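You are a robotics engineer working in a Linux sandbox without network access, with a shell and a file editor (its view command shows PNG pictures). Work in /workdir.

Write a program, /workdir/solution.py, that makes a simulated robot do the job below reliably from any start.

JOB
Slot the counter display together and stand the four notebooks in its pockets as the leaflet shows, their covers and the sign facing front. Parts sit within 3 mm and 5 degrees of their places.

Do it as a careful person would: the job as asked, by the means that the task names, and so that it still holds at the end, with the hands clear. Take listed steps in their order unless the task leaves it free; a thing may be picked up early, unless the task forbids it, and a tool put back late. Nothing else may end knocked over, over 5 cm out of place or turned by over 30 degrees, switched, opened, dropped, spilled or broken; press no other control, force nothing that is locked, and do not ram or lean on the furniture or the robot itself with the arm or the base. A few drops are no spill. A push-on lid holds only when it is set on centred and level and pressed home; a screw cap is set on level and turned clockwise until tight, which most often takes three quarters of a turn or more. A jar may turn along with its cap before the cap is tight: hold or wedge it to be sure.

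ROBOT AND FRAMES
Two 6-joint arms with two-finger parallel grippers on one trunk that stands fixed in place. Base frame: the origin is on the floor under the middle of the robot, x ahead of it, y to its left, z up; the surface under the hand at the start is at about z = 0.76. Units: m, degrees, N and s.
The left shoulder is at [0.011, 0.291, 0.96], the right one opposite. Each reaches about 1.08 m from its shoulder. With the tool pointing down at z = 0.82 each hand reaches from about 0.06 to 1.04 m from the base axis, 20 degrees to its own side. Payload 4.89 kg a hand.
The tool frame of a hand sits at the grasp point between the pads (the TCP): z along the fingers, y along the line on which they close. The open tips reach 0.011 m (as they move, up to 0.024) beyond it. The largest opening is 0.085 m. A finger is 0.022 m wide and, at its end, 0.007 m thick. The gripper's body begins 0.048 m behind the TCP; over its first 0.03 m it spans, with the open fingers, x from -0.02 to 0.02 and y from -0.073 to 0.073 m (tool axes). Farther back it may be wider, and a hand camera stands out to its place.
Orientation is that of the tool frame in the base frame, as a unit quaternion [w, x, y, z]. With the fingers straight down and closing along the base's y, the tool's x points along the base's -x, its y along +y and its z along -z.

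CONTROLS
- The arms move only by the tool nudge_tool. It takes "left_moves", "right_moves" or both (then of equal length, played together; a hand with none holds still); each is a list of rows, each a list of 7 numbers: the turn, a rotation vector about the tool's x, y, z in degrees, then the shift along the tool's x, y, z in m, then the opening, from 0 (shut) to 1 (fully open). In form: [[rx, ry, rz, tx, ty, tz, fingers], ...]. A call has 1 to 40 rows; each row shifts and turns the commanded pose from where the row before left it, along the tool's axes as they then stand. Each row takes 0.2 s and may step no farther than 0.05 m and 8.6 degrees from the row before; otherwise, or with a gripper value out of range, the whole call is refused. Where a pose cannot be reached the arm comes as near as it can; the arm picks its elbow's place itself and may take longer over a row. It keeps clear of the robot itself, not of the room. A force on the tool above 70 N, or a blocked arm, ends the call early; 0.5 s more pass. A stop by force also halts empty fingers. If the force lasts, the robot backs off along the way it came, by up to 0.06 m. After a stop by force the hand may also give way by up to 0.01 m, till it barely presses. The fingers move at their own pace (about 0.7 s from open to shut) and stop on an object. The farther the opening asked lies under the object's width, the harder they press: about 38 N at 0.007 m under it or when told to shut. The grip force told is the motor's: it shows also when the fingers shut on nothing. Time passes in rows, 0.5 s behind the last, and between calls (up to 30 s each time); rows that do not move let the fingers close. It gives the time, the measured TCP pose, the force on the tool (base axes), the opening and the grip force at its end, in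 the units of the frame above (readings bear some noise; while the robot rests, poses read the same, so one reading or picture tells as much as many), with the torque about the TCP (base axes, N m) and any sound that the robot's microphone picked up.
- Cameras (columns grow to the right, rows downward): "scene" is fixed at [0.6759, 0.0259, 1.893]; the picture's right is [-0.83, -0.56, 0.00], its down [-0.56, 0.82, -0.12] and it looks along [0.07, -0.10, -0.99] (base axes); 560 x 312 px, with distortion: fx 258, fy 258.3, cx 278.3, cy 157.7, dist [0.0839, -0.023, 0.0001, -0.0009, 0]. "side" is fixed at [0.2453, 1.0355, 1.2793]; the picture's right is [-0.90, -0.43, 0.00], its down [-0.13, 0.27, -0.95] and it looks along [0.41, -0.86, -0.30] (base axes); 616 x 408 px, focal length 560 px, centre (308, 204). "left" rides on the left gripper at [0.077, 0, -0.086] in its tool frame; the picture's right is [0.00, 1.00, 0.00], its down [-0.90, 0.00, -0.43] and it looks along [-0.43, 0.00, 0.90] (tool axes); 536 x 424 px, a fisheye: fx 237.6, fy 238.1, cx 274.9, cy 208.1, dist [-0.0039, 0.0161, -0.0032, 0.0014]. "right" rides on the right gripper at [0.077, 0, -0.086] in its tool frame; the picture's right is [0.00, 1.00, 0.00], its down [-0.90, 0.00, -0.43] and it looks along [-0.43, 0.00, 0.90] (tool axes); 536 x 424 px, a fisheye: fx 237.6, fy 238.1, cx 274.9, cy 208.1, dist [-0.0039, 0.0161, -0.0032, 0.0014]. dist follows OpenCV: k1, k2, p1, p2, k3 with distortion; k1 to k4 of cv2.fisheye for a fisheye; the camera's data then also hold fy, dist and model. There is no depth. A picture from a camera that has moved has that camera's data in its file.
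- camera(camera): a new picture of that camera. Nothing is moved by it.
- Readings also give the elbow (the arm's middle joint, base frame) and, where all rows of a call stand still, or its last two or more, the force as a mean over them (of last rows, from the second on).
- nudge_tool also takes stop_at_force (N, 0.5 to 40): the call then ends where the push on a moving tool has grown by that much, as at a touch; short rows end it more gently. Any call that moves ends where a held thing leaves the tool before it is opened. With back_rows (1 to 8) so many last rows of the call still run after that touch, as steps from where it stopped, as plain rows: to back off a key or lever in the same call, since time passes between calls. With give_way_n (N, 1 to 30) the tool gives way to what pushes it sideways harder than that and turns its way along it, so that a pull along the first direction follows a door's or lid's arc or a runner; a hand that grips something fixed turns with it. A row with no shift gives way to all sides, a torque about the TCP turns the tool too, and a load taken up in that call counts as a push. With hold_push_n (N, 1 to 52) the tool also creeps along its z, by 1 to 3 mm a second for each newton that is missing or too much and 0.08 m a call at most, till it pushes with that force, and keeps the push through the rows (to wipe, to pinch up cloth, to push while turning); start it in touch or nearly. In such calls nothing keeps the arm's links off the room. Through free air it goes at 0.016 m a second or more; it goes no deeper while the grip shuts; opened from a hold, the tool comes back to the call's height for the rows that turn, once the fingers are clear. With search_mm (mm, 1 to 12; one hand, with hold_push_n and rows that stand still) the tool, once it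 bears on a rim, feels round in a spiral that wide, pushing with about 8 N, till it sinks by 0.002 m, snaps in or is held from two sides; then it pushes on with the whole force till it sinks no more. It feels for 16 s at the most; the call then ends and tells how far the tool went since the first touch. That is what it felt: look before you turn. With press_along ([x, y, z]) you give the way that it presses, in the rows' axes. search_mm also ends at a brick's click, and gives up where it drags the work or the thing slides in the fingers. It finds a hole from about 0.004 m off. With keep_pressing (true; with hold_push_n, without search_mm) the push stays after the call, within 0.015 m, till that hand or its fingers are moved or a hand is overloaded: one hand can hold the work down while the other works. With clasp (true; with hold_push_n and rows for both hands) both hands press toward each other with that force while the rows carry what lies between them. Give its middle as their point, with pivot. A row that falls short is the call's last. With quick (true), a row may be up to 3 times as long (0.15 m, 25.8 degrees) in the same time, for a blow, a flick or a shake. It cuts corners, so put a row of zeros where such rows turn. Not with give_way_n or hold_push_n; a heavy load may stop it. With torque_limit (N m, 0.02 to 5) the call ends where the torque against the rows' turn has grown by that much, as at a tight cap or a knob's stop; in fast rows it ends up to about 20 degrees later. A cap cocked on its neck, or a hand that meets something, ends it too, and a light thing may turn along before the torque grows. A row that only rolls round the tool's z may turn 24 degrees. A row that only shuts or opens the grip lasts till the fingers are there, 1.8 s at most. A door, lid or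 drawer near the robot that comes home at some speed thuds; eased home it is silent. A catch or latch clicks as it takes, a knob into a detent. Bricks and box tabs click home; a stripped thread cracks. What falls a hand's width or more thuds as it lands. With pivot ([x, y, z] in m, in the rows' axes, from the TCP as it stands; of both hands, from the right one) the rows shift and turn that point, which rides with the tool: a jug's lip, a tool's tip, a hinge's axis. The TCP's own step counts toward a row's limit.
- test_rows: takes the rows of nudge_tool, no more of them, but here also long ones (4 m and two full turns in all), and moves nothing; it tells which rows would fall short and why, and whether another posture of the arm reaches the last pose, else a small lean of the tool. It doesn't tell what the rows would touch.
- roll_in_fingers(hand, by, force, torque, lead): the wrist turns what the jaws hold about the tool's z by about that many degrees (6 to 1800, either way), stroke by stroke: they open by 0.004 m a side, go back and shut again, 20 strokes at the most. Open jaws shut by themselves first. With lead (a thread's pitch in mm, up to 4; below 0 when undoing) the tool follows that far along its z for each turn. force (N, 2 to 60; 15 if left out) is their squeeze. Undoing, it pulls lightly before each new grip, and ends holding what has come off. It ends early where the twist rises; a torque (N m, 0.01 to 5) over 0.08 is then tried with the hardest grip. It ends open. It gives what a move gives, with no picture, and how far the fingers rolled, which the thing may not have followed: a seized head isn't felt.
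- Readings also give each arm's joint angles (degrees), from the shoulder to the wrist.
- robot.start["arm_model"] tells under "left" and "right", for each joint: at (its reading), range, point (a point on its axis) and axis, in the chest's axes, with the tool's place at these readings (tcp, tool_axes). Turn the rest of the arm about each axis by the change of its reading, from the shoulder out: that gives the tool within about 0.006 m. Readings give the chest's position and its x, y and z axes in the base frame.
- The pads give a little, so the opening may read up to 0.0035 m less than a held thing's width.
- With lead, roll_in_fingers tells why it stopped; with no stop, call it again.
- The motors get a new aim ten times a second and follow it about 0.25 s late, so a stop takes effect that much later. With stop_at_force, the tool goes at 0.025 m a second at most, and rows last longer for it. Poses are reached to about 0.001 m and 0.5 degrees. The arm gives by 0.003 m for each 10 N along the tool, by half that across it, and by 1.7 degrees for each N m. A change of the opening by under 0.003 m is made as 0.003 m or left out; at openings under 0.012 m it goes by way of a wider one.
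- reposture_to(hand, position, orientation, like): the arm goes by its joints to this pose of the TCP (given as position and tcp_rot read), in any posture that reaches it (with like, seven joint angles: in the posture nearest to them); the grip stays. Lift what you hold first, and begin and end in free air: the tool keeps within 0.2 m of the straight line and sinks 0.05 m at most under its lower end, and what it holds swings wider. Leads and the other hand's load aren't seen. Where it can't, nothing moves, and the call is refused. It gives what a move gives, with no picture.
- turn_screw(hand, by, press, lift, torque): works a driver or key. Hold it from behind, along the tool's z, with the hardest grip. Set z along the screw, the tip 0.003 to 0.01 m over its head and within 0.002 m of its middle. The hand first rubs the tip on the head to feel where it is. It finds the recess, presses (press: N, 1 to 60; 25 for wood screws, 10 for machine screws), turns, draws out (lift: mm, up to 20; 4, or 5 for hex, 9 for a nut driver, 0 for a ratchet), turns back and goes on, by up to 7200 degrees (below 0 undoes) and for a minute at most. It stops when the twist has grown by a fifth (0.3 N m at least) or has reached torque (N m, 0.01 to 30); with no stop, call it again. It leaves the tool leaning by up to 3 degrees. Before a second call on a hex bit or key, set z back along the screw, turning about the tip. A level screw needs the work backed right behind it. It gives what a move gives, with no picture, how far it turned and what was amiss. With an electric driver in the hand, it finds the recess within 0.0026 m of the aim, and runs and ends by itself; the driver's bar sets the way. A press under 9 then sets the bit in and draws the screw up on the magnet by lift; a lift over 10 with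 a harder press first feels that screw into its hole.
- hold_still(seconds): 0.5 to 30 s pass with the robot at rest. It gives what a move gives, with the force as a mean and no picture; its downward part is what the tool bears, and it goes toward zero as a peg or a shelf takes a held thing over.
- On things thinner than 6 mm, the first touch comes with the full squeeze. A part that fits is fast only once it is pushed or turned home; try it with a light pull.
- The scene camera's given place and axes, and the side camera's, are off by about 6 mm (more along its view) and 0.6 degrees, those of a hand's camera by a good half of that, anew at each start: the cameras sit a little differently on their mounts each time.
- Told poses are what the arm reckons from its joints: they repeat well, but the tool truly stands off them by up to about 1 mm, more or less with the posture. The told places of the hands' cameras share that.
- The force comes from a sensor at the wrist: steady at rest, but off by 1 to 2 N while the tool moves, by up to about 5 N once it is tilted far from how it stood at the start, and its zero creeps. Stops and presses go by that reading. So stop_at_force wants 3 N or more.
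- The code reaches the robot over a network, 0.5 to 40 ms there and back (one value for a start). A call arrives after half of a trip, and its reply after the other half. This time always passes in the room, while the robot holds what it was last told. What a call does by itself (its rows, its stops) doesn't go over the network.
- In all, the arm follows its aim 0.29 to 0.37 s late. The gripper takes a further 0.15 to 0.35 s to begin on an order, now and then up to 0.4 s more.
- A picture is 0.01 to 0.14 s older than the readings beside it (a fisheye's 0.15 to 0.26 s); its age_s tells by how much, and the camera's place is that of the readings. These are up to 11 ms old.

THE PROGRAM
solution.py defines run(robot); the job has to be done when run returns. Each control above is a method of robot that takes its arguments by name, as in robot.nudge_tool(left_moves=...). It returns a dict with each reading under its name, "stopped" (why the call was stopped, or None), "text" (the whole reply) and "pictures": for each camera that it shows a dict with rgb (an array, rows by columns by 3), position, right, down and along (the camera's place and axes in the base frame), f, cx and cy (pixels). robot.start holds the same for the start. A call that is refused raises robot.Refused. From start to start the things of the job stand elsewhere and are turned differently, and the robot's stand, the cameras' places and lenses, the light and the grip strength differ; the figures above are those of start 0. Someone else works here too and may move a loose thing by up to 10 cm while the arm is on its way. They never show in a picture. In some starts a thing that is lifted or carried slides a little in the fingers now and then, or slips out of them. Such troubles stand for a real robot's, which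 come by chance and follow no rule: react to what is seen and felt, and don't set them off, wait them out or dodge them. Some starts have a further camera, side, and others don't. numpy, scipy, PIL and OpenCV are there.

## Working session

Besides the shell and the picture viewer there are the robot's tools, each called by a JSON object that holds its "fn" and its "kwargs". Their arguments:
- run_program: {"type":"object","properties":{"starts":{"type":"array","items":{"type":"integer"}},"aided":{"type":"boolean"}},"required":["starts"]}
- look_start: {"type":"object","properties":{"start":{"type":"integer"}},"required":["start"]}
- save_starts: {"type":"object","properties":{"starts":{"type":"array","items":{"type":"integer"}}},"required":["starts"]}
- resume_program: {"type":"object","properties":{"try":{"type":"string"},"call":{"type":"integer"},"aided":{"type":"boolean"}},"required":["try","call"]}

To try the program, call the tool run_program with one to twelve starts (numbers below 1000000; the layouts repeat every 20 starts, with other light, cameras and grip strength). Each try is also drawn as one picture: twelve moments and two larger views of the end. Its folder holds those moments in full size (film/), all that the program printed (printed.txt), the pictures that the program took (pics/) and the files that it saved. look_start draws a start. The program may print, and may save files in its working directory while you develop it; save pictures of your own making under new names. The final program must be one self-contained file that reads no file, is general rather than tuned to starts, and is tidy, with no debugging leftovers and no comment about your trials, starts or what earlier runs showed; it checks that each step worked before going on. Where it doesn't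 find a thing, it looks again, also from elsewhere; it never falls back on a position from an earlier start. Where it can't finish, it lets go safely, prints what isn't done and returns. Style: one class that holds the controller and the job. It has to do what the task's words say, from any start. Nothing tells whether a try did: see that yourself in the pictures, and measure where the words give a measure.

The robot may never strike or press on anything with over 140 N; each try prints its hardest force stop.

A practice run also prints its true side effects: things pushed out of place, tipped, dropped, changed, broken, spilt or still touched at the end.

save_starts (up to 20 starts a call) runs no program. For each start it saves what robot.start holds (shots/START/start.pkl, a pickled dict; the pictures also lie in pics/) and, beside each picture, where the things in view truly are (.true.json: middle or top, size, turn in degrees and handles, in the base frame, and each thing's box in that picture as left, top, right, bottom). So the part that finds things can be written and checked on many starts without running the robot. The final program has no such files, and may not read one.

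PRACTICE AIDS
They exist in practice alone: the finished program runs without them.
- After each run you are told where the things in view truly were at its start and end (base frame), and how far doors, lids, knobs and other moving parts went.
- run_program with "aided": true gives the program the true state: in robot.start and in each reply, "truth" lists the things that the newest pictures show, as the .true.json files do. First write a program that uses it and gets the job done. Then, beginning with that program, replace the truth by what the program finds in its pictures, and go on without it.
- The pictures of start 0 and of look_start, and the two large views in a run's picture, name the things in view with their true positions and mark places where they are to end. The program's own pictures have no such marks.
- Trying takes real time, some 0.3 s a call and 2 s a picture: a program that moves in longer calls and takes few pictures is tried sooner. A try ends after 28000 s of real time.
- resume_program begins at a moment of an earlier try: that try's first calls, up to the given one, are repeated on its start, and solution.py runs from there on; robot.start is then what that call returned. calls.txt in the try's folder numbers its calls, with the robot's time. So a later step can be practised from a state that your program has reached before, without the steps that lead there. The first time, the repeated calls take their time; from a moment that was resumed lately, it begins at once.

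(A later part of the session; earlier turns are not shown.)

View /workdir/v/show.png

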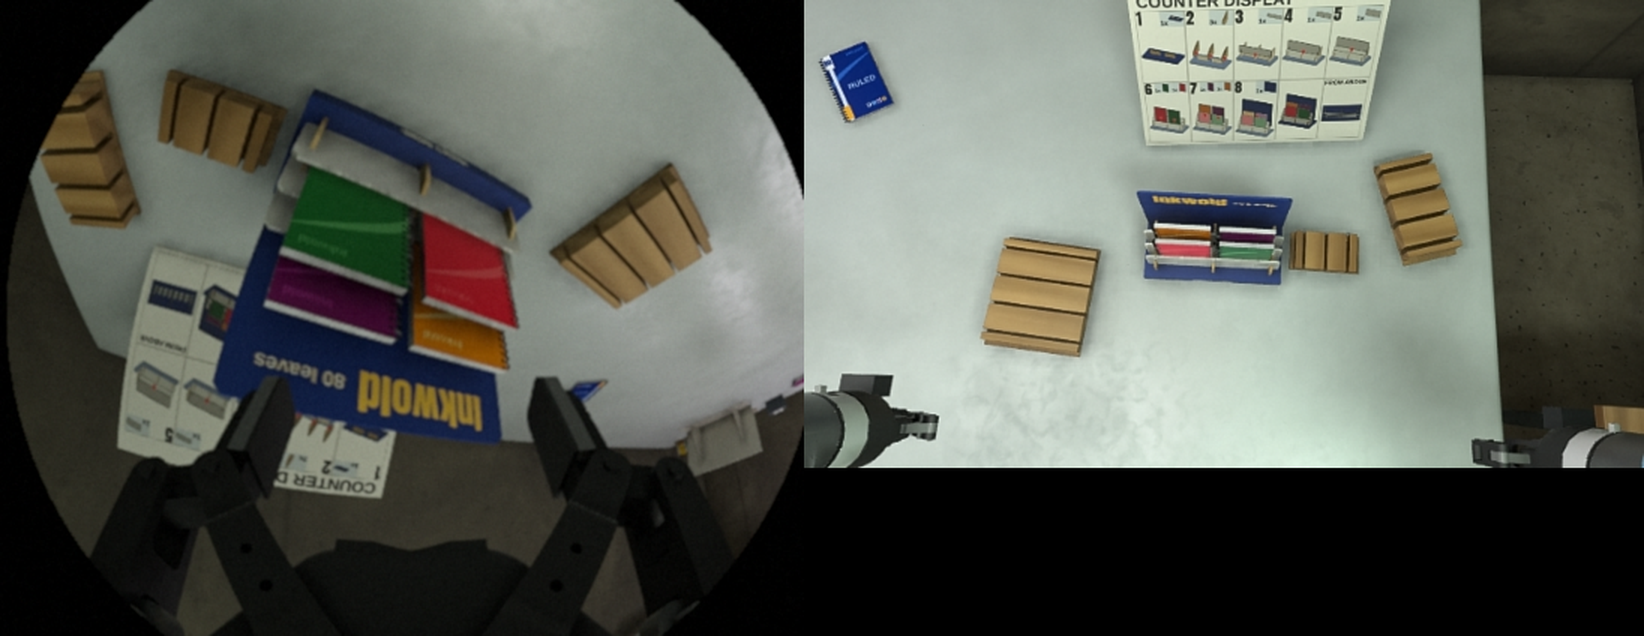

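```bash
cd /workdir && sed -n 1,400p src/d_ctl.py
```

```text
# ---------------------------------------------------------------- the controller and the job

CAMERA_AIM = unit(np.array([-0.3, 0.0, 0.95]))
LEAST_ROOM = 8.4 * MM
POOR_MATCH = 0.3
FAIR_MATCH = 0.45
GOOD_MATCH = 0.55
DETOUR_COST = 0.6
HAND_OVER_COST = 5
ATTEMPTS = 6
SAG = 0.025
LIFT = 0.11
TIPPED = 78
HEAVIEST_PART = 2.8
IN_PLANE = np.array([1, 0, 1, 0, 1, 0])
AIM_GAINS = np.repeat((0.6, 0.3), 3)
PARKED = {hand: shift(0.45, 0.36 * SIDE[hand], 1.12) @ DOWN for hand in HANDS}
STEEP_LOOKS = (("right", 0, 15), ("right", 80, -15), ("left", -80, -15), ("left", 0, -25))
LOW_LOOKS = (("right", 45, -35), ("right", 120, -35), ("left", -120, -35), ("left", -45, -35))
NoWay = LookupError


class DisplayBuilder:
    """Drives both arms and builds the display. A step that fails raises RuntimeError."""

    def __init__(self, robot):
        self.robot = robot
        self.reading = robot.start
        self.troubles = (RuntimeError, NoWay, robot.Refused)
        chest = frame(robot.start["chest position"], np.array(robot.start["chest axes"]).T)
        self.arms = {hand: arm_geometry(robot.start["arm_model"][hand], chest) for hand in HANDS}
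        self.aim = {hand: self.tool(hand) for hand in HANDS}
        self.opening = {hand: FULL_GAP for hand in HANDS}
        self.held = {hand: None for hand in HANDS}
        self.mounts = {hand: Record(pose=np.eye(4), on=None) for hand in HANDS}
        self.cameras = {hand: inverse(self.tool(hand)) @ camera_pose(robot.start["pictures"][hand])
                        for hand in HANDS}
        self.poor_views = []
        self.chance = np.random.default_rng(0)
        self.table = TABLE
        self.bodies = []
        self.build_kit()

    def build_kit(self):
        """The base, the racks, and the parts with their seats in the racks and in the display.

        A seat has the part's pose in it, the height at which the part enters it, the play that
        the part has there, and whether its mouth has to be felt for. A snug seat also has the
        part's corners to press on: one for any hand, or one for the left and one for the right."""
        def body(name, shape, **more):
            return Record(name=name, shape=shape, on=None, pose=np.eye(4), support=0.0, **more)

        def seat(on, pose, mouth, play, narrow=False, corners=()):
            return Record(on=on, pose=pose, mouth=mouth * MM, hover=(mouth + 20) * MM + SAG, play=play,
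                          narrow=narrow,
                          corners=[Record(place=shift(x * MM, 0, z * MM), outward=way) for x, z, way in corners])

        def rack(name, heading, half_width, half_length, height, rows, half_gap):
            made = body(name, rack_shape(half_width, half_length, height, rows, half_gap), heading=heading)
            made.seats = [seat(made, shift(0, y * MM, RACK_FLOOR * MM), height - RACK_FLOOR,
                               spread((1.5, 0.3, 0.2), (1.2, 0.1, 0.2)), narrow=True) for y in rows]
            return made

        def part(name, shape, start, home):
            made = body(name, shape, seat=start, home=home, faces=face_grasps(shape), edges=edge_grasps(shape),
                        middle=frame((shape.low + shape.high) / 2), thickness=2 * shape.high[1],
                        colour=shape.colours[-1], done=False)
            made.on, made.pose = start.on, start.pose
            return made

        self.base = base = body("base", base_shape(), heading=0)
        self.leaflet = body("leaflet", leaflet_shape(), heading=0)
        self.racks = [rack("panel rack", -90, 85, 99, 30, (-75, -25, 25, 75), 2.5),
                      rack("notebook rack", -90, 50, 99, 43, (-75, -25, 25, 75), 4),
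                      rack("cheek rack", 0, 33, 64, 26, (-40, 0, 40), 2.5)]
        panel_seats, notebook_seats, cheek_seats = (made.seats for made in self.racks)
        cheek, across, close = cheek_shape(), turn("z", -90), spread(0.3, (0.7, 0.2, 0.2))
        cheeks = [part(name + " cheek", cheek, start,
                       seat(base, shift(0, y * MM, (BASE_TOP - TAB) * MM), TAB, close, narrow=True,
                            corners=[(14.4, 96, -1)]))
                  for name, start, y in zip(("left", "middle", "right"), cheek_seats[::-1], CHEEK_PLACES)]
        panels = [part(name, panel_shape(name), start,
                       seat(base, shift(CHEEK_SLOTS[name][0] * MM, 0, BASE_TOP * MM) @ across, mouth, close,
                            corners=[(112 * way, PANEL_HEIGHTS[name], way) for way in (-1, 1)]))
                  for name, start, mouth in zip(PANEL_HEIGHTS, panel_seats, (47, 59, 71, 80))]
        notebooks = {colour: part(colour + " notebook", notebook_shape(colour), start,
                                  seat(base, frame(np.array(POCKETS[colour]) * MM) @ across, mouth,
                                       spread((1.5, 1.5, 0.3), (2, 0.3, 1))))
                     for colour, start, mouth in zip(("green", "purple", "red", "orange"), notebook_seats,
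                                                     (80, 75, 80, 75))}
        self.panels, self.notebooks = panels[:3], [notebooks[colour] for colour in POCKETS]
        self.parts = cheeks + self.panels + self.notebooks + panels[3:]

    # ------------------------------------------------------------ readings

    def tool(self, hand):
        axes = Rotation.from_quat(np.roll(self.reading[hand + "_tcp_rot"], -1)).as_matrix()
        return frame(self.reading[hand + "_position"], axes)

    def joints(self, hand):
        return np.array(self.reading[hand + "_joint angles"])[self.arms[hand].used] * DEG

    def gap(self, hand):
        return float(np.clip(self.reading[hand + "_finger_gap"], 0, FULL_GAP))

    def force(self, hand):
        return np.array(self.reading[hand + "_ft_force"])

    def besides(self, part):
        return [body for body in self.bodies if body is not part]

    def missing(self):
        """The parts that have left the fingers and have not been found again."""
        return [part for part in self.parts if all(part is not body for body in self.bodies)]

    def holding(self):
        return next((hand for hand in HANDS if self.held[hand]), None)

    def robot_balls(self, hand, tool=None, gap=None):
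        """Balls of an arm and its hand, as they stand or with the tool at another pose."""
        arm = self.arms[hand]
        joints = self.joints(hand)[None] if tool is None else solve_joints(arm, tool[None])[0]
        tool = self.tool(hand) if tool is None else tool
        balls = gripper_balls(round(self.gap(hand), 3) if gap is None else gap)
        return np.concatenate([placed(tool, balls), forward(arm, joints)[1][0]])

    def in_the_way(self, hand, tool, gap):
        """The balls of the robot that may hide things from a hand's camera."""
        own = gripper_balls(round(gap, 3))
        own = placed(tool, own[own[:, 0] < 0.05])
        return np.concatenate([own + (0, 0, 0, MM), self.robot_balls(OTHER[hand]) + (0, 0, 0, 2 * MM)])

    def look(self, hand):
        picture = self.robot.camera(camera=hand)["pictures"][hand]
        return make_view(picture, self.mounts[hand], self.in_the_way(hand, self.tool(hand), self.gap(hand)))

    def imagine(self, hand, tool):
        """The view, without a picture, that an open hand would have from a pose."""
        return Record(lens=self.robot.start["pictures"][hand], told=tool @ self.cameras[hand],
                      mount=self.mounts[hand], slack=np.eye(4), balls=self.in_the_way(hand, tool, FULL_GAP))

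    # ------------------------------------------------------------ motion

    def rows(self, hand, poses):
        """Rows that take a hand through poses. Shifts count in tenths of a mm; the rest is carried on."""
        rows, reached, opening = [], self.aim[hand], min(1.0, self.opening[hand] / FULL_GAP)
        for pose in poses:
            step = to_step(inverse(reached) @ pose)
            step[:3] = step[:3].round(4)
            reached = reached @ to_pose(step)
            rows.append([float(value) for value in (*step[3:] / DEG, *step[:3], opening)])
        return rows

    def follow(self, hand, goal, at_rest):
        """Keep track of the robot's commanded pose, from which rows count, and of the held part."""
        stopped, tool = self.reading["stopped"], self.tool(hand)
        if stopped and "row's line" in stopped:
            way = unit(goal[:3, 3] - self.aim[hand][:3, 3])
            goal = frame(goal[:3, 3] + way * (way @ (tool - goal)[:3, 3]), goal[:3, :3])
        elif stopped:
            goal = tool
        elif at_rest:
            error = to_step(inverse(goal) @ tool)
            goal = goal @ to_pose(error * np.where(np.abs(error) > spread(2, 0.8), 1, AIM_GAINS))
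        self.aim[hand] = goal
        if self.held[hand]:
            self.held[hand].part.pose = tool @ self.held[hand].pose

    def send(self, paths, **options):
        """Move each hand through its poses, one row each; give the reason if the robot stopped early."""
        count = max(map(len, paths.values()))
        for first in range(0, count, 40):
            pieces = {hand: poses[first:first + 40] for hand, poses in paths.items()}
            moves = {hand + "_moves": self.rows(hand, poses) for hand, poses in pieces.items()}
            self.reading = self.robot.nudge_tool(**moves, **options)
            for hand, poses in pieces.items():
                self.follow(hand, poses[-1], first + 40 >= count)
            if self.reading["stopped"]:
                break
        return self.reading["stopped"]

    def lines(self, goals, step=0.02, rest=2, **options):
        """Move each hand straight to its goal."""
        distance, angle = np.max([apart(self.aim[hand], goal) for hand, goal in goals.items()], 0)
        count = int(np.ceil(max(distance / step, angle / 5, 1e-6)))
        shares = np.minimum(1, np.arange(1, count + rest + 1) / count)
        return self.send({hand: [between(self.aim[hand], goal, share) for share in shares]
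                          for hand, goal in goals.items()}, **options)

    def line(self, hand, goal, step=0.02, rest=2, **options):
        return self.lines({hand: goal}, step, rest, **options)

    def set_fingers(self, hand, opening):
        if abs(opening - self.opening[hand]) > MM:
            self.opening[hand] = opening
            self.send({hand: [self.aim[hand]] * 3})

    def clearances(self, hand, joints, gap, other, ignore=None):
        """For each set of joint angles, the distances from an arm to each body, the table, and the
        other arm's balls. A load counts too, with room to sag, unless it is the body to ignore.
        A missing part is given a wide berth, as it may still stand where it came down."""
        tools, links = forward(self.arms[hand], joints)
        balls, hold = [placed(tools, gripper_balls(gap)), links], self.held[hand]
        if hold and hold.part is not ignore:
            load, ignore = placed(tools @ hold.pose, plate_balls(hold.part.shape, 2 * MM)), hold.part
            balls += [load, load[:, ::2] - (0, 0, SAG, 0)]
        balls = np.concatenate(balls, 1)
        return np.stack([body_clearance(balls, body) for body in self.besides(ignore)]
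                        + [body_clearance(balls, part, 0.1) - 0.04 for part in self.missing()]
                        + [(balls[..., 2] - balls[..., 3]).min(1) - self.table, ball_clearance(balls, other) / 2], 1)

    def route(self, hand, goal, gap):
        """Joint angles of the corners of a free way from where the hand is to the goal.

        The way keeps a margin from everything, which may shrink toward an end that is tight."""
        arm, other = self.arms[hand], self.robot_balls(OTHER[hand])
        poses = np.array([self.aim[hand], goal])
        ends = solve_joints(arm, poses)[0]
        at_ends = self.clearances(hand, ends, gap, other)
        at_ends -= 0.2 * np.abs(at_ends) + MM

        def free(joints):
            away = cdist(forward(arm, joints)[0][:, :3, 3], poses[:, :3, 3])
            needed = np.minimum(0.02, (at_ends + 0.08 * away[..., None]).min(1))
            return np.all(self.clearances(hand, joints, gap, other) >= needed, 1)

        def free_between(first, last):
            line = np.linspace(first, last, 2 + int(np.linalg.norm((first - last) * LEVERS) / 0.008))
            return free(line[len(line) // 8::4]).all() and free(line).all()

        def samples(count=60, chance=self.chance):
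            for size in (0.5, 0.8, 1, 0.3) * 4:
                share = np.clip(chance.uniform(-0.5, 1.5, (count, 1)), 0, 1)
                tools = forward(arm, ends[0] + share * (ends[1] - ends[0]))[0]
                ways = chance.normal((-0.04, 0, 0.1), (0.1, 0.14, 0.07), (count, 3))
                tools[:, :3, 3] += size * ways * (chance.random((count, 3)) < (0.5, 0.5, 0.9))
                turns = size * chance.normal(0, 0.3, (count, 3)) * (chance.random((count, 1)) < 0.3)
                joints, ease = solve_joints(arm, tools @ to_pose(np.c_[0 * turns, turns]))
                yield from joints[(ease > 8) & free(joints)]

        way = list(ends) if free_between(*ends) else find_way(*ends, samples(), free_between)
        if way is None:
            raise NoWay(f"the {hand} hand finds no free way")
        return way

    def travel(self, hand, goal, opening=None, **options):
        """Move round obstacles to a pose, slowing at the corners.

        The fingers open on the way, but they close only at its end."""
        opening = self.opening[hand] if opening is None else opening
        pace = 0.025 if self.held[hand] else 0.036
        if self.missing():
            options["stop_at_force"] = 12
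        for _ in range(3):
            distance, angle = apart(self.aim[hand], goal)
            if distance < 0.5 * MM and angle < 0.2:
                break
            corners = self.route(hand, goal, round(max(self.gap(hand), opening), 3))
            poses = []
            for first, last in zip(corners, corners[1:]):
                fine = forward(self.arms[hand], np.linspace(first, last, 9))[0]
                distance, angle = np.max(list(map(apart, fine[:-1], fine[1:])), 0) * 8
                count = int(max(distance / pace, angle / 6)) + 4
                speeds = np.minimum(3, np.minimum(np.arange(count) + 0.5, count - 0.5 - np.arange(count)))
                shares = np.cumsum(speeds)[:, None] / speeds.sum()
                poses += list(forward(self.arms[hand], first + shares * (last - first))[0])
            self.opening[hand] = max(opening, self.opening[hand])
            stopped = self.send({hand: poses + [goal] * 3}, **options)
            self.check_hold(hand)
            if stopped:
                raise RuntimeError(f"the {hand} hand was stopped on its way: {stopped}")
        if apart(self.aim[hand], goal)[0] > 5 * MM:
            raise NoWay(f"the {hand} hand does not reach its goal")
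        self.set_fingers(hand, opening)

    def park(self, hand):
        """Take a hand aside; if it is boxed in, the other one makes room first."""
        try:
            self.travel(hand, PARKED[hand])
        except NoWay:
            self.travel(OTHER[hand], PARKED[OTHER[hand]])
            self.travel(hand, PARKED[hand])

    def bears_on(self, hand, width):
        """Whether the shut fingers stand as far apart as a thing of that width keeps them."""
        return abs(self.gap(hand) - width) < (2.5 if width < 0.01 else 4.5) * MM

    def check_hold(self, hand):
        hold = self.held[hand]
        if hold and self.gap(hand) < hold.width and not self.bears_on(hand, hold.width):
            self.held[hand] = None
            self.bodies = self.besides(hold.part)
            raise RuntimeError(f"the {hold.part.name} left the fingers")

    # ------------------------------------------------------------ looking

    def viewpoints(self, hand, target, cost, others):
        """Free tool poses whose camera looks at the target, the cheapest first.

        cost is given the tool poses, the directions from the target to the camera, and the
        camera's distances. Places near a view that has just proved poor come late."""
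        yaw, lean, side, distance = lattice(around(120, 15), np.arange(-60, 31, 10), around(45, 15),
                                            (0.19, 0.23, 0.28, 0.34)).T
        axes = Rotation.from_euler("ZYX", np.c_[yaw, lean, side], degrees=True).as_matrix()
        tools = np.tile(np.eye(4), (len(axes), 1, 1))
        tools[:, :3, :3] = axes @ DOWN[:3, :3]
        outward = -tools[:, :3, :3] @ CAMERA_AIM
        eyes = target + outward * distance[:, None]
        tools[:, :3, 3] = eyes - tools[:, :3, :3] @ self.cameras[hand][:3, 3]
        joints, ease = solve_joints(self.arms[hand], tools)
        costs = (cost(tools, outward, distance) + np.maximum(0, 30 - ease) / 60
                 + np.maximum(0, 65 * DEG - joints[:, 3]))
        for view in self.poor_views:
            costs += np.linalg.norm(eyes - view.told[:3, 3], axis=1) < 0.08
        for index in np.argsort(costs):
            if ease[index] > 15 and self.clearances(hand, joints[index][None], FULL_GAP, others).min() > 0.025:
                yield tools[index]

    def go_to_first(self, hand, poses):
        """Go, with open fingers, to the first of the poses that the hand finds a way to."""
        for pose in islice(poses, 6):
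            try:
                return self.travel(hand, pose, FULL_GAP)
            except NoWay:
                continue
            except RuntimeError:
                self.poor_views.append(self.imagine(hand, pose))
                raise
        raise NoWay(f"the {hand} hand finds no place to look from")

    def look_at(self, hand, target, wish, distance):
        """Take a picture of a point, with the tool turned about as wished."""
        def cost(tools, _, distances):
            return turned(tools, wish) + 4 * np.abs(distances - distance)

        self.go_to_first(hand, self.viewpoints(hand, target, cost, self.robot_balls(OTHER[hand])))
        return self.look(hand)

    def find(self, views, body, near=None):
        """Search the table for the base or a rack with its parts; give how well it matches."""
        members = family(body, self.bodies)
        others = [other for other in self.bodies if all(other is not member for member in members)]
        spots = lattice(np.arange(0.45, 1.11, 0.015), np.arange(-0.7, 0.71, 0.015))
        if near is not None:
            spots = spots[np.linalg.norm(spots - near[:2], axis=1) < 0.2]
        for other in others:
            probes = np.insert(spots, 2, TABLE + 4 * MM, 1)
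            local = carry(inverse(other.pose), probes)
            spots = spots[np.min([solid_distance(block, local) for block in other.shape.solids], 0) > 0.015]
        points = np.concatenate([carry(inverse(body.pose) @ m.pose, m.shape.skin[:, 0]) for m in members])
        colours = np.concatenate([m.shape.colours for m in members])
        pick = np.nonzero(~np.isin(colours, ("white", "any")) & (points[:, 2] > 10 * MM))[0]
        pick = np.random.default_rng(0).permutation(pick)[:120]
        poses = np.tile(turn("z", body.heading), (len(spots), 1, 1))
        poses[:, :3, 3] = np.insert(spots, 2, TABLE, 1)
        rough = sum(look_up(view, view.tints, [view.names.index(c) for c in colours[pick]],
                            points[pick], poses).mean(1) for view in views)
        trials = []
        count, yaws = (10, around(28, 4)) if body is self.leaflet else (3, around(60, 12))
        for _ in range(count):
            centre = spots[rough.argmax()]
            rough = np.where(np.linalg.norm(spots - centre, axis=1) < 0.08, -1, rough)
            for yaw in yaws:
                relocate(body, shift(*centre, self.table) @ turn("z", body.heading + yaw), self.bodies)
                steps = lattice(around(0.048, 0.008), around(0.048, 0.008), [0], [0], [0], [0])
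                trials.append((search(views, body, self.bodies, steps, coarse=True), body.pose))
        results = []
        for _, pose in sorted(trials, key=lambda trial: -trial[0])[:5]:
            relocate(body, pose, self.bodies)
            self.shuffle(views, body, 0.012, 9, coarse=True)
            results.append((self.shuffle(views, body, 0.004, 3), body.pose))
        score, pose = max(results, key=lambda result: result[0])
        relocate(body, pose, self.bodies)
        return score

    def shuffle(self, views, body, reach, angle, coarse=False):
        """Search about the present place of a thing that stands on the table."""
        steps = lattice(around(reach, reach / 3), around(reach, reach / 3), [0], [0], [0],
                        around(angle, angle / 3) * DEG)
        return search(views, body, self.bodies, steps, coarse=coarse)

    def freedoms(self, body):
        """How far a thing on the table, and each part in it, may be from where it is expected."""
        heading = np.arctan2(body.pose[1, 0], body.pose[0, 0]) / DEG
        level = shift(*body.pose[:2, 3], self.table) @ turn("z", heading)
        return ([(body, spread((5, 5, 1), (0.15, 0.15, 3)), level)]
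                + [(part, part.seat.play, part.seat.pose) for part in family(body, self.bodies)[1:]])

    def match(self, views, members):
        return agreement(views, members, self.bodies, STILL).mean()

    def fit(self, views, holder, free, reaches):
        """Fit a holder and its parts to the edges; a part that does not fit may be leaning."""
        members = family(holder, self.bodies)
        refine(views, members, self.bodies, free, reaches)
        doubtful = [part for part in members[1:] if part.support < 0.5 and part.shape.high[2] > 0.1]
        for part in doubtful:
            part.pose = holder.pose @ part.seat.pose
```

```bash
cd /workdir && sed -n 400,800p src/d_ctl.py; cat x30.py
```

```text
            part.pose = holder.pose @ part.seat.pose
            search(views, part, self.bodies, leans(3 * part.seat.play[3] / DEG), shift(z=0.01))
        if doubtful:
            refine(views, members, self.bodies, free, reaches)

    def locate(self, views, body):
        """Bring the place of the base or a rack up to date; tell whether the views show it."""
        members = family(body, self.bodies)
        before = [member.pose for member in members]
        for effort in range(3):
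            if effort == 1:
                self.shuffle(views, body, 0.012, 6, coarse=True)
            elif effort == 2:
                self.find(views, body, near=body.pose[:3, 3])
            self.shuffle(views, body, 0.003, 0.9)
            self.fit(views, body, self.freedoms(body), (3, 2, 1.5, 1.5))
            if self.match(views, members) > GOOD_MATCH:
                return True
            for member, pose in zip(members, before):
                member.pose = pose
        return False

    def survey(self):
        """Find the base and the racks from above, from further places if need be."""
        for hand in HANDS:
            start = self.aim[hand]
            self.line(hand, frame(np.r_[start[:2, 3], max(1.15, start[2, 3])], start[:3, :3]), 0.03, 0)
        missing = [self.base] + self.racks
        for x, y, lean in ((0.58, 0.24, -10), (0.65, 0.4, 0), (0.5, 0.15, -20)):
            for hand in HANDS:
                self.line(hand, shift(x, y * SIDE[hand], 1.15) @ turn("y", lean) @ DOWN, 0.03, 4)
            views = [self.look(hand) for hand in HANDS]
            for body in list(missing):
                members = family(body, self.parts)
                self.bodies += members
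                if self.find(views, body) > FAIR_MATCH:
                    missing = [other for other in missing if other is not body]
                else:
                    del self.bodies[-len(members):]
            if not missing:
                return views
        raise RuntimeError("not found: " + ", ".join(body.name for body in missing))

    def calibrate(self, hand):
        """Work out how the camera sits on the hand from several views of the base."""
        base, mount, views = self.base, self.mounts[hand], []
        side = SIDE[hand]
        for yaw, lean, tilt in ((0, 0, 0), (0, -35, 0), (-70 * side, -10, 0), (-20 * side, 0, -30 * side),
                                (0, 10, 20 * side), (60 * side, 0, 0)):
            wish = turn("z", yaw) @ turn("y", lean) @ turn("x", tilt) @ DOWN
            views.append(self.look_at(hand, carry(base.pose, (0, 0, BASE_TOP * MM)), wish, 0.22))
        self.shuffle(views, base, 0.009, 2, coarse=True)
        level = frame(np.r_[base.pose[:2, 3], TABLE], base.pose[:3, :3])
        free = [(mount, spread(4, 0.4), np.eye(4)), (base, spread((10, 10, 2), (0.1, 0.1, 2)), level)]
        refine(views, [base], self.bodies, free, (8, 6, 4, 3))
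        free += [(view, spread(0.3, 0.05), np.eye(4)) for view in views]
        refine(views, [base], self.bodies, free, (2, 1.5, 1.5))
        if base.support < 0.5:
            mount.pose = np.eye(4)
            self.find(views[-1:], base, near=base.pose[:3, 3])
            raise RuntimeError(f"the {hand} camera does not see the base clearly")
        self.table = base.pose[2, 3]
        self.park(hand)
        return views

    def fit_stray(self, views, part, play, reaches=(3, 2, 1.5, 1.5), scales=()):
        """Fit a part that is in no seat to the edges, after searches at the scales; give its match."""
        for scale in scales:
            search(views, part, self.bodies, jitter(self.chance, scale * play, 300), part.middle, scale > 0.3)
        refine(views, [part], self.bodies, [(part, play, part.pose)], reaches)
        return self.match(views, [part])

    def least_room(self, part):
        """The least distance from a part to the table and the other things."""
        balls = placed(part.pose, plate_balls(part.shape, 0))
        return min([balls[:, 2].min() - self.table] + [body_clearance(balls, body) for body in self.besides(part)])

    def likelihood(self, views, part):
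        """How well a fallen part matches the views, covers what has its colour, and rests on something."""
        others, skin = self.besides(part), part.shape.skin[::1 + len(part.shape.skin) // 200, 0]
        afloat = np.clip(abs(self.least_room(part)) - 3 * MM, 0, 0.02)
        return (self.match(views, [part]) - 15 * afloat - 120 * crossing(part, others)
                + 0.3 * evidence(views, part, others, carry(part.pose, skin)).mean())

    def shows(self, views, part):
        return agreement(views, [part], self.bodies, STILL).min() > FAIR_MATCH and part.support > FAIR_MATCH

    def rockings(self, views, part, pose, axis):
        """The poses that match best when a plate is rocked about one of its axes and moved across it."""
        steps, results = np.zeros((221, 6)), []
        steps[:, [1, 2 if axis == "x" else 0]] = lattice(around(0.032, 0.004), around(0.024, 0.004))
        for angle in around(72, 6):
            part.pose = pose @ part.middle @ turn(axis, angle) @ inverse(part.middle)
            results.append((search(views, part, self.bodies, steps, part.middle, coarse=True), part.pose))
        return [pose for _, pose in sorted(results, key=lambda result: -result[0])[:3]]

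    def spot_under(self, part):
        return np.r_[(part.pose @ part.middle)[:2, 3], self.table]

    def hunt(self, views, part, spot):
        """Search near a spot for a fallen part, which may lie in any way.

        Tells whether it shows, and gives the spot where it is or is likeliest to be."""
        before, results, self.bodies = part.pose, [], self.besides(part)
        candidates = [*likely_poses(views, part, self.bodies, spot), *outlined_poses(views, part, spot)]
        self.bodies.append(part)

        def consider(pose, play, scales, favour=0.0):
            part.pose = pose
            self.fit_stray(views, part, play, scales=scales)
            score = self.likelihood(views, part) + 0.25 * self.shows(views, part) + favour
            results.append(Record(score=score, pose=part.pose, play=play))
            results.sort(key=lambda result: -result.score)

        for pose, play in candidates:
            consider(pose, play, (1, 0.7, 0.5, 0.3), 0.03 * (play is FLAT_PLAY))
        fall = carry(before, part.shape.skin[:, 0])[:, 2].min() - self.table
        consider(shift(z=-fall) @ before, FREE_PLAY, (3, 2, 1, 0.5, 0.3))
        for seat in (part.seat, part.home):
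            consider(seat.on.pose @ seat.pose, FREE_PLAY, (0.5, 0.3))
            part.pose = seat.on.pose @ seat.pose @ shift(z=0.04)
            search(views, part, self.bodies, slides(55, 40, 5, 32, 4), part.middle, coarse=True)
            slid = part.pose
            consider(slid, FREE_PLAY, (0.5, 0.3))
            consider(slid, np.where(IN_PLANE, FREE_PLAY, seat.play), (0.5, 0.3), 0.05)
            consider(seat.on.pose @ seat.pose, 2 * seat.play, (), 0.07)
        leaders = [next(result.pose for result in results if result.play is play) for play in (FREE_PLAY, FLAT_PLAY)]
        for leader, axis in product(leaders, "xz") if results[0].score < 1.25 else ():
            for pose in self.rockings(views, part, leader, axis):
                consider(pose, FREE_PLAY, (0.5, 0.3))
        best, flipped, outline = results[0], [], part.shape.edges[:, 0]
        centre = frame((outline.min(0) + outline.max(0)) / 2)
        for flip in (np.eye(4), turn("x", 180), turn("y", 180), turn("z", 180)):
            part.pose = best.pose @ centre @ flip @ inverse(centre)
            score = self.fit_stray(views, part, best.play, (4, 3, 2, 1.5)) + print_match(views, part, self.bodies)
            flipped.append((score - apart(before, part.pose)[1] / 3000, part.pose))
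        part.pose, part.play = max(flipped, key=lambda result: result[0])[1], best.play
        self.fit_stray(views, part, part.play, (1.5,))
        likelihood, lead = self.likelihood(views, part), self.spot_under(part)
        if self.shows(views, part) and likelihood > 0.25:
            return True, lead
        part.pose, self.bodies = before, self.besides(part)
        return False, lead if likelihood > 0.45 else spot

    def sight(self, views, part):
        """Bring the place of a part that is in no seat up to date; tell whether the views show it."""
        before, play = part.pose, np.maximum(part.play, spread(1, 0.3))
        for scales in ((), (1, 0.7, 0.5, 0.3), (3, 2, 1.5, 1, 0.7, 0.5, 0.3)):
            match = self.fit_stray(views, part, play, (4, 3, 2, 1.5), scales)
            sunk = self.table - carry(part.pose, part.shape.skin[:, 0])[:, 2].min()
            if match > GOOD_MATCH and part.support > 0.5 and sunk < 3.5 * MM:
                return True
            part.pose = before
        return False

    # ------------------------------------------------------------ choosing a grasp

    def stand_off(self, part, grasp):
        """The tool pose, in the part's frame, from which the open fingers slide onto it."""
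        skin = carry(inverse(grasp), part.shape.skin[:, 0])
        depth = 0.024 - skin[np.abs(skin[:, 0]) < 0.016, 2].min(initial=0.024)
        return grasp @ shift(z=-depth - 0.012)

    def sweep(self, part, pose, grasp, rise):
        """Tool poses on the way onto a part at a pose, and up with it."""
        tool, stand_off = pose @ grasp, pose @ self.stand_off(part, grasp)
        return np.array([between(tool, stand_off, share) for share in (0, 0.25, 0.5, 1)]
                        + [shift(z=rise * share) @ tool for share in (0.3, 0.6, 1)])

    def choose_grasp(self, part, grasps, places, hands=HANDS, beside=NOWHERE, fits=None):
        """The hand and the grasp that serve best at all places, each a pose of the part and a rise.

        beside has balls, in the part's frame, that the hand has to keep off; fits is a further test."""
        poses, gap = grasps.poses, grasps.opening
        stations = [station for pose, rise in places for station in (pose, shift(z=rise) @ pose)]
        from_above = np.all([(pose @ poses)[:, 2, 2] < 0.05 for pose, _ in places], 0)
        costs = []
        for hand in hands if len(poses) else ():
            solved = [solve_joints(self.arms[hand], station @ poses) for station in stations]
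            ease = np.min([ease for _, ease in solved], 0)
            roll = np.max([np.abs(joints[:, 5]) for joints, _ in solved], 0)
            cost = grasps.costs + np.maximum(0, 35 - ease) / 25 + 0.03 * roll ** 2
            cost += 0.2 * (SIDE[hand] * (stations[0][1, 3] - stations[-1][1, 3]) < 0)
            costs += list(np.where((ease > 10) & from_above, cost, np.inf))
        order = np.argsort(costs)[:np.isfinite(costs).sum()]
        best = Record(cost=np.inf, hand=None)
        for first in range(0, len(order), 100):
            batch = order[first:first + 100]
            if costs[batch[0]] > best.cost:
                break
            local = placed(poses[batch % len(poses)], gripper_balls(gap))
            room = np.full(len(batch), 8 * MM)
            for pose, _ in places:
                balls = np.concatenate([carry(pose, local[..., :3]), local[..., 3:]], -1)
                room = np.minimum(room, (balls[..., 2] - balls[..., 3]).min(1) - self.table)
                for body in self.besides(part):
                    if np.linalg.norm(body.pose[:2, 3] - pose[:2, 3]) < 0.45:
                        room = np.minimum(room, body_clearance(balls, body, 8 * MM))
            free = room > 3 * MM
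            if free.any():
                room[free] = np.minimum(room[free], ball_clearance(local[free], beside, 0.016) / 2)
            for index, least in zip(batch, room):
                if least > 3 * MM and costs[index] + 60 * (8 * MM - least) < best.cost:
                    hand, grasp = hands[index // len(poses)], poses[index % len(poses)]
                    tools = np.concatenate([self.sweep(part, pose, grasp, rise) for pose, rise in places])
                    joints, ease = solve_joints(self.arms[hand], tools)
                    least = min(least, self.clearances(hand, joints, gap, NOWHERE, part).min())
                    cost = costs[index] + 60 * (8 * MM - least)
                    if least > 3 * MM and ease.min() > 10 and cost < best.cost and (not fits or fits(hand, grasp)):
                        best = Record(cost=cost, hand=hand, grasp=grasp, kind=grasps, final=False)
        return best

    def plan_grasp(self, part, seat, pose=None, **limits):
        """The hand and the grasp that serve best where the part is and, if any does, in the seat too."""
        start = (part.pose if pose is None else pose, part.seat.hover if part.on else LIFT)
        plan = self.choose_grasp(part, part.faces, [start, (seat.on.pose @ seat.pose, seat.hover)], **limits)
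        if plan.hand:
            plan.final = True
        else:
            plan = self.choose_grasp(part, part.faces, [start], **limits)
            plan.cost += HAND_OVER_COST
        return plan
CHANCE = 0.45


class Dropper(Debug):
    fuse, phase = None, None

    def move(self, part, seat):
        if not hasattr(part, 'drawn') and seat is part.home:
            part.drawn = True
            self.fuse = self.rng.choice(['lift', 'carry', 'carry', 'hover']) if self.rng.random() < CHANCE else None
            self.share = dict(lift=self.rng.uniform(0.85, 1), carry=self.rng.uniform(0.1, 0.9), hover=self.rng.uniform(0.8, 1)).get(self.fuse)
        return super().move(part, seat)

    def lift(self, hand, rise, **options):
        self.phase = 'lift'
        super().lift(hand, rise, **options)

    def insert(self, hand, seat):
        self.phase = 'carry'
        super().insert(hand, seat)

    def send(self, paths, **options):
        hand, phase, self.phase = self.holding(), self.phase, None
        if self.fuse and hand in paths and phase == ('lift' if self.fuse == 'lift' else 'carry'):
            poses, part = paths[hand], self.held[hand].part
            k = max(1, int(self.share * (len(poses) - 2)))
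            super().send({hand: poses[:k]}, **options)
            self.log('!!! DROP', part.name, self.fuse, '%.2f' % self.share, (inverse(self.base.pose) @ part.pose @ part.middle)[:3, 3] / MM)
            self.fuse = None
            self.set_fingers(hand, 0.02)
            self.set_fingers(hand, 0.0)
            return 'a held thing left the tool'
        return super().send(paths, **options)

    def build(self):
        self.prepare()
        for part in self.parts:
            try:
                detour = self.plan_detour(part)
                if detour.mover:
                    self.persist(self.move, detour.mover, detour.seat)
                self.persist(self.move, part, part.home)
                part.done = True
            except self.troubles as trouble:
                self.log('!!! LOST', part.name, repr(trouble))
                self.withdraw()
                if part.on is not self.base and 'cheek' in part.name or 'base' in repr(trouble):
                    return
        if all(part.done for part in self.parts):
            self.settle()


def run(robot):
    pickle.dump({k: v for k, v in robot.start.items()}, open('start.pkl', 'wb'))
    J = Dropper(Spy(robot))
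    J.rng = np.random.default_rng(int(abs(robot.start['pictures']['scene']['position'][0]) * 1e5))
    guarded(J)
```

{"fn": "run_program", "kwargs": {"starts": [304,305,306,307,308,309,310,311], "aided": true}}

```text
start 304: the program ran to its end; ended at 1248 s after 461 calls; force stops 0; side effects: none; picture: runs/081_start304/film.png
truly, at the start (base frame, m): plywood cheek middle [0.695, -0.102, 0.816], turned -101.0 degrees; plywood cheek middle [0.688, -0.141, 0.816], turned -101.0 degrees; plywood cheek middle [0.68, -0.181, 0.816], turned -101.0 degrees; low cross panel middle [0.624, 0.401, 0.795], turned -108.0 degrees; medium cross panel middle [0.672, 0.385, 0.808], turned -108.0 degrees; tall cross panel middle [0.719, 0.37, 0.82], turned -108.0 degrees; display sign middle [0.764, 0.356, 0.881], turned -108.0 degrees; green display notebook middle [0.815, -0.297, 0.841], turned -114.0 degrees; purple display notebook middle [0.861, -0.317, 0.841], turned -114.0 degrees; red display notebook middle [0.906, -0.338, 0.841], turned -114.0 degrees; orange display notebook middle [0.952, -0.359, 0.841], turned -114.0 degrees; cheek holder middle [0.688, -0.141, 0.773], turned -101.0 degrees; notebook holder middle [0.883, -0.328, 0.781], turned -114.0 degrees; panel holder middle [0.696, 0.378, 0.775], turned -108.0 degrees; display base middle [0.8, 0.07, 0.785], turned -90.0 degrees
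truly, at the end (base frame, m): plywood cheek middle [0.8, 0.172, 0.812], turned -90.0 degrees; plywood cheek middle [0.8, 0.069, 0.812], turned -90.0 degrees; plywood cheek middle [0.8, -0.034, 0.812], turned -90.0 degrees; low cross panel middle [0.768, 0.07, 0.808], turned -90.0 degrees; medium cross panel middle [0.784, 0.069, 0.82], turned -90.0 degrees; tall cross panel middle [0.8, 0.069, 0.833], turned -90.0 degrees; display sign middle [0.83, 0.069, 0.893], turned -90.0 degrees; green display notebook middle [0.777, 0.019, 0.853], turned -90.0 degrees; purple display notebook middle [0.794, 0.018, 0.883], turned -90.0 degrees; red display notebook middle [0.777, 0.121, 0.853], turned -90.0 degrees; orange display notebook middle [0.792, 0.122, 0.883], turned -90.0 degrees; panel holder middle [0.696, 0.378, 0.775], turned -108.0 degrees
The display is complete.

start 305: the program ran to its end; ended at 1315 s after 507 calls; force stops 0; side effects: none; picture: runs/081_start305/film.png
truly, at the start (base frame, m): plywood cheek middle [0.662, -0.181, 0.816], turned -82.0 degrees; plywood cheek middle [0.668, -0.22, 0.816], turned -82.0 degrees; plywood cheek middle [0.673, -0.26, 0.816], turned -82.0 degrees; low cross panel middle [0.729, 0.254, 0.795], turned -55.0 degrees; medium cross panel middle [0.77, 0.282, 0.808], turned -55.0 degrees; tall cross panel middle [0.812, 0.311, 0.82], turned -55.0 degrees; display sign middle [0.85, 0.337, 0.881], turned -55.0 degrees; green display notebook middle [0.837, -0.427, 0.841], turned -72.0 degrees; purple display notebook middle [0.885, -0.412, 0.841], turned -72.0 degrees; red display notebook middle [0.932, -0.397, 0.841], turned -72.0 degrees; orange display notebook middle [0.98,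 -0.381, 0.841], turned -72.0 degrees; panel holder middle [0.791, 0.296, 0.775], turned -55.0 degrees; display base middle [0.8, -0.03, 0.785], turned -90.0 degrees
truly, at the end (base frame, m): plywood cheek middle [0.801, 0.072, 0.812], turned -90.0 degrees; plywood cheek middle [0.801, -0.031, 0.812], turned -90.0 degrees; plywood cheek middle [0.801, -0.134, 0.812], turned -90.0 degrees; low cross panel middle [0.769, -0.03, 0.808], turned -90.0 degrees; medium cross panel middle [0.785, -0.03, 0.82], turned -90.0 degrees; tall cross panel middle [0.801, -0.03, 0.833], turned -90.0 degrees; display sign middle [0.831, -0.031, 0.893], turned -90.0 degrees; green display notebook middle [0.777, -0.082, 0.853], turned -90.0 degrees; purple display notebook middle [0.793, -0.081, 0.883], turned -90.0 degrees; red display notebook middle [0.777, 0.021, 0.853], turned -90.0 degrees; orange display notebook middle [0.792, 0.021, 0.883], turned -90.0 degrees; cheek holder middle [0.668, -0.22, 0.773], turned -82.0 degrees
The display is complete.

start 306: the program ran to its end; ended at 1385 s after 493 calls; force stops 0; side effects: none; picture: runs/081_start306/film.png
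truly, at the start (base frame, m): plywood cheek middle [0.643, -0.174, 0.816], turned -92.0 degrees; plywood cheek middle [0.642, -0.214, 0.816], turned -92.0 degrees; plywood cheek middle [0.641, -0.254, 0.816], turned -92.0 degrees; low cross panel middle [0.665, 0.323, 0.795], turned -85.0 degrees; medium cross panel middle [0.715, 0.327, 0.808], turned -85.0 degrees; tall cross panel middle [0.764, 0.332, 0.82], turned -85.0 degrees; display sign middle [0.811, 0.336, 0.881], turned -85.0 degrees; green display notebook middle [0.718, -0.391, 0.841], turned -88.0 degrees; purple display notebook middle [0.768, -0.389, 0.841], turned -88.0 degrees; red display notebook middle [0.818, -0.388, 0.841], turned -88.0 degrees; orange display notebook middle [0.868, -0.386, 0.841], turned -88.0 degrees; notebook holder middle [0.793, -0.388, 0.781], turned -88.0 degrees; cheek holder middle [0.642, -0.214, 0.773], turned -92.0 degrees; panel holder middle [0.739, 0.329, 0.775], turned -85.0 degrees
truly, at the end (base frame, m): plywood cheek middle [0.75, 0.123, 0.812], turned -90.0 degrees; plywood cheek middle [0.75, 0.02, 0.812], turned -90.0 degrees; plywood cheek middle [0.75, -0.083, 0.812], turned -90.0 degrees; low cross panel middle [0.718, 0.02, 0.808], turned -90.0 degrees; medium cross panel middle [0.734, 0.02, 0.82], turned -90.0 degrees; tall cross panel middle [0.75, 0.02, 0.833], turned -90.0 degrees; display sign middle [0.781, 0.02, 0.893], turned -90.0 degrees; green display notebook middle [0.726, -0.032, 0.853], turned -90.0 degrees; purple display notebook middle [0.743, -0.031, 0.883], turned -90.0 degrees; red display notebook middle [0.727, 0.071, 0.853], turned -90.0 degrees; orange display notebook middle [0.743, 0.071, 0.883], turned -90.0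 degrees; cheek holder middle [0.642, -0.214, 0.773], turned -92.0 degrees
the left cheek left the fingers; trying again
The display is complete.

start 307: the program ran to its end; ended at 1224 s after 452 calls; force stops 0; side effects: none; picture: runs/081_start307/film.png
truly, at the start (base frame, m): plywood cheek middle [0.721, -0.057, 0.816], turned -75.0 degrees; plywood cheek middle [0.732, -0.095, 0.816], turned -75.0 degrees; plywood cheek middle [0.743, -0.134, 0.816], turned -75.0 degrees; low cross panel middle [0.531, 0.427, 0.795], turned -88.0 degrees; medium cross panel middle [0.581, 0.429, 0.808], turned -88.0 degrees; tall cross panel middle [0.631, 0.431, 0.82], turned -88.0 degrees; display sign middle [0.678, 0.432, 0.881], turned -88.0 degrees; green display notebook middle [0.591, -0.236, 0.841], turned -100.0 degrees; purple display notebook middle [0.64, -0.245, 0.841], turned -100.0 degrees; red display notebook middle [0.69, -0.253, 0.841], turned -100.0 degrees; orange display notebook middle [0.739, -0.261, 0.841], turned -100.0 degrees; notebook holder middle [0.665, -0.249, 0.781], turned -100.0 degrees; panel holder middle [0.606, 0.43, 0.775], turned -88.0 degrees; cheek holder middle [0.732, -0.095, 0.773], turned -75.0 degrees; display base middle [0.7, 0.12, 0.785], turned -90.0 degrees
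truly, at the end (base frame, m): plywood cheek middle [0.7, 0.223, 0.812], turned -90.0 degrees; plywood cheek middle [0.7, 0.12, 0.812], turned -90.0 degrees; plywood cheek middle [0.7, 0.017, 0.812], turned -90.0 degrees; low cross panel middle [0.668, 0.12, 0.808], turned -90.0 degrees; medium cross panel middle [0.684, 0.12, 0.82], turned -90.0 degrees; tall cross panel middle [0.7, 0.12, 0.833], turned -90.0 degrees; display sign middle [0.73, 0.12, 0.893], turned -90.0 degrees; green display notebook middle [0.676, 0.069, 0.853], turned -90.0 degrees; purple display notebook middle [0.692, 0.068, 0.883], turned -90.0 degrees; red display notebook middle [0.677, 0.172, 0.853], turned -90.0 degrees; orange display notebook middle [0.692, 0.172, 0.883], turned -90.0 degrees; panel holder middle [0.606, 0.43, 0.775], turned -88.0 degrees; notebook holder middle [0.665, -0.249, 0.781], turned -100.0 degrees
The display is complete.

start 308: the program ran to its end; ended at 1381 s after 524 calls; force stops 0; side effects: none; picture: runs/081_start308/film.png
truly, at the start (base frame, m): plywood cheek middle [0.854, -0.053, 0.816], turned -92.0 degrees; plywood cheek middle [0.852, -0.093, 0.816], turned -92.0 degrees; plywood cheek middle [0.851, -0.133, 0.816], turned -92.0 degrees; low cross panel middle [0.682, 0.385, 0.795], turned -64.0 degrees; medium cross panel middle [0.727, 0.407, 0.808], turned -64.0 degrees; tall cross panel middle [0.772, 0.429, 0.82], turned -64.0 degrees; display sign middle [0.815, 0.449, 0.881], turned -64.0 degrees; green display notebook middle [0.696, -0.254, 0.841], turned -104.0 degrees; purple display notebook middle [0.745, -0.266, 0.841], turned -104.0 degrees; red display notebook middle [0.793, -0.278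, 0.841], turned -104.0 degrees; orange display notebook middle [0.842, -0.291, 0.841], turned -104.0 degrees; panel holder middle [0.75, 0.418, 0.775], turned -64.0 degrees; display base middle [0.85, 0.12, 0.785], turned -90.0 degrees; notebook holder middle [0.769, -0.272, 0.781], turned -104.0 degrees
truly, at the end (base frame, m): plywood cheek middle [0.853, 0.223, 0.812], turned -91.0 degrees; plywood cheek middle [0.851, 0.12, 0.812], turned -91.0 degrees; plywood cheek middle [0.849, 0.017, 0.812], turned -91.0 degrees; low cross panel middle [0.819, 0.121, 0.808], turned -91.0 degrees; medium cross panel middle [0.835, 0.12, 0.82], turned -91.0 degrees; tall cross panel middle [0.851, 0.12, 0.833], turned -91.0 degrees; display sign middle [0.881, 0.119, 0.893], turned -91.0 degrees; green display notebook middle [0.826, 0.07, 0.853], turned -91.0 degrees; purple display notebook middle [0.842, 0.069, 0.883], turned -91.0 degrees; red display notebook middle [0.828, 0.172, 0.853], turned -91.0 degrees; orange display notebook middle [0.844, 0.172, 0.883], turned -91.0 degrees
The display is complete.

start 309: the program ran to its end; ended at 1180 s after 451 calls; force stops 0; side effects: none; picture: runs/081_start309/film.png
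truly, at the start (base frame, m): plywood cheek middle [0.8, -0.2, 0.816], turned -85.0 degrees; plywood cheek middle [0.803, -0.239, 0.816], turned -85.0 degrees; plywood cheek middle [0.806, -0.279, 0.816], turned -85.0 degrees; low cross panel middle [0.657, 0.229, 0.795], turned -56.0 degrees; medium cross panel middle [0.698, 0.257, 0.808], turned -56.0 degrees; tall cross panel middle [0.739, 0.285, 0.82], turned -56.0 degrees; display sign middle [0.778, 0.312, 0.881], turned -56.0 degrees; green display notebook middle [0.749, -0.399, 0.841], turned -88.0 degrees; purple display notebook middle [0.799, -0.397, 0.841], turned -88.0 degrees; red display notebook middle [0.848, -0.395, 0.841], turned -88.0 degrees; orange display notebook middle [0.898, -0.393, 0.841], turned -88.0 degrees; panel holder middle [0.719, 0.271, 0.775], turned -56.0 degrees; display base middle [0.75, -0.03, 0.785], turned -90.0 degrees; cheek holder middle [0.803, -0.239, 0.773], turned -85.0 degrees
truly, at the end (base frame, m): plywood cheek middle [0.751, 0.072, 0.812], turned -90.0 degrees; plywood cheek middle [0.751, -0.031, 0.812], turned -90.0 degrees; plywood cheek middle [0.751, -0.134, 0.812], turned -90.0 degrees; low cross panel middle [0.718, -0.031, 0.808], turned -90.0 degrees; medium cross panel middle [0.735, -0.031, 0.82], turned -90.0 degrees; tall cross panel middle [0.751, -0.031, 0.833], turned -90.0 degrees; display sign middle [0.78, -0.031, 0.893], turned -90.0 degrees; green display notebook middle [0.726, -0.082, 0.853], turned -90.0 degrees; purple display notebook middle [0.743, -0.082, 0.883], turned -90.0 degrees; red display notebook middle [0.727, 0.02, 0.853], turned -90.0 degrees; orange display notebook middle [0.742, 0.02, 0.883], turned -90.0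 degrees; panel holder middle [0.719, 0.271, 0.775], turned -56.0 degrees
The display is complete.

start 310: the program ran to its end; ended at 4239 s after 1036 calls; force stops 0; side effects: none; picture: runs/081_start310/film.png
truly, at the start (base frame, m): plywood cheek middle [0.709, -0.16, 0.816], turned -75.0 degrees; plywood cheek middle [0.719, -0.198, 0.816], turned -75.0 degrees; plywood cheek middle [0.73, -0.237, 0.816], turned -75.0 degrees; low cross panel middle [0.703, 0.303, 0.795], turned -61.0 degrees; medium cross panel middle [0.747, 0.327, 0.808], turned -61.0 degrees; tall cross panel middle [0.79, 0.352, 0.82], turned -61.0 degrees; display sign middle [0.831, 0.375, 0.881], turned -61.0 degrees; green display notebook middle [0.695, -0.389, 0.841], turned -80.0 degrees; purple display notebook middle [0.744, -0.38, 0.841], turned -80.0 degrees; red display notebook middle [0.793, -0.372, 0.841], turned -80.0 degrees; orange display notebook middle [0.842, -0.363, 0.841], turned -80.0 degrees; cheek holder middle [0.719, -0.198, 0.773], turned -75.0 degrees
truly, at the end (base frame, m): plywood cheek middle [0.801, 0.122, 0.812], turned -90.0 degrees; plywood cheek middle [0.8, 0.02, 0.812], turned -90.0 degrees; plywood cheek middle [0.8, -0.083, 0.812], turned -90.0 degrees; low cross panel middle [0.768, 0.02, 0.808], turned -90.0 degrees; medium cross panel middle [0.785, 0.02, 0.82], turned -90.0 degrees; tall cross panel middle [0.801, 0.02, 0.833], turned -90.0 degrees; display sign middle [0.831, 0.02, 0.893], turned -90.0 degrees; green display notebook middle [0.775, -0.032, 0.853], turned -90.0 degrees; purple display notebook middle [0.794, -0.033, 0.883], turned -90.0 degrees; red display notebook middle [0.776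, 0.071, 0.853], turned -90.0 degrees; orange display notebook middle [0.796, 0.071, 0.883], turned -90.0 degrees
the right cheek left the fingers; trying again
the purple notebook left the fingers; trying again
the purple notebook cannot be taken up; trying again
the purple notebook cannot be taken up; trying again
the sign left the fingers; trying again
The display is complete.

start 311: the program ran to its end; ended at 1286 s after 497 calls; force stops 0; side effects: none; picture: runs/081_start311/film.png
truly, at the start (base frame, m): plywood cheek middle [0.806, -0.231, 0.816], turned -111.0 degrees; plywood cheek middle [0.791, -0.269, 0.816], turned -111.0 degrees; plywood cheek middle [0.777, -0.306, 0.816], turned -111.0 degrees; low cross panel middle [0.55, 0.244, 0.795], turned -64.0 degrees; medium cross panel middle [0.595, 0.266, 0.808], turned -64.0 degrees; tall cross panel middle [0.64, 0.288, 0.82], turned -64.0 degrees; display sign middle [0.682, 0.309, 0.881], turned -64.0 degrees; green display notebook middle [0.745, -0.448, 0.841], turned -84.0 degrees; purple display notebook middle [0.794, -0.443, 0.841], turned -84.0 degrees; red display notebook middle [0.844, -0.437, 0.841], turned -84.0 degrees; orange display notebook middle [0.894, -0.432, 0.841], turned -84.0 degrees; notebook holder middle [0.819, -0.44, 0.781], turned -84.0 degrees; cheek holder middle [0.791, -0.269, 0.773], turned -111.0 degrees; panel holder middle [0.618, 0.277, 0.775], turned -64.0 degrees; display base middle [0.75, -0.03, 0.785], turned -90.0 degrees
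truly, at the end (base frame, m): plywood cheek middle [0.75, 0.073, 0.812], turned -90.0 degrees; plywood cheek middle [0.75, -0.029, 0.812], turned -90.0 degrees; plywood cheek middle [0.75, -0.132, 0.812], turned -90.0 degrees; low cross panel middle [0.718, -0.029, 0.808], turned -90.0 degrees; medium cross panel middle [0.734, -0.029, 0.82], turned -90.0 degrees; tall cross panel middle [0.751, -0.029, 0.833], turned -90.0 degrees; display sign middle [0.78, -0.029, 0.893], turned -90.0 degrees; green display notebook middle [0.727, -0.079, 0.853], turned -90.0 degrees; purple display notebook middle [0.743, -0.081, 0.883], turned -90.0 degrees; red display notebook middle [0.727, 0.022, 0.853], turned -90.0 degrees; orange display notebook middle [0.742, 0.022, 0.883], turned -90.0 degrees; panel holder middle [0.618, 0.277, 0.775], turned -64.0 degrees
The display is complete.
```

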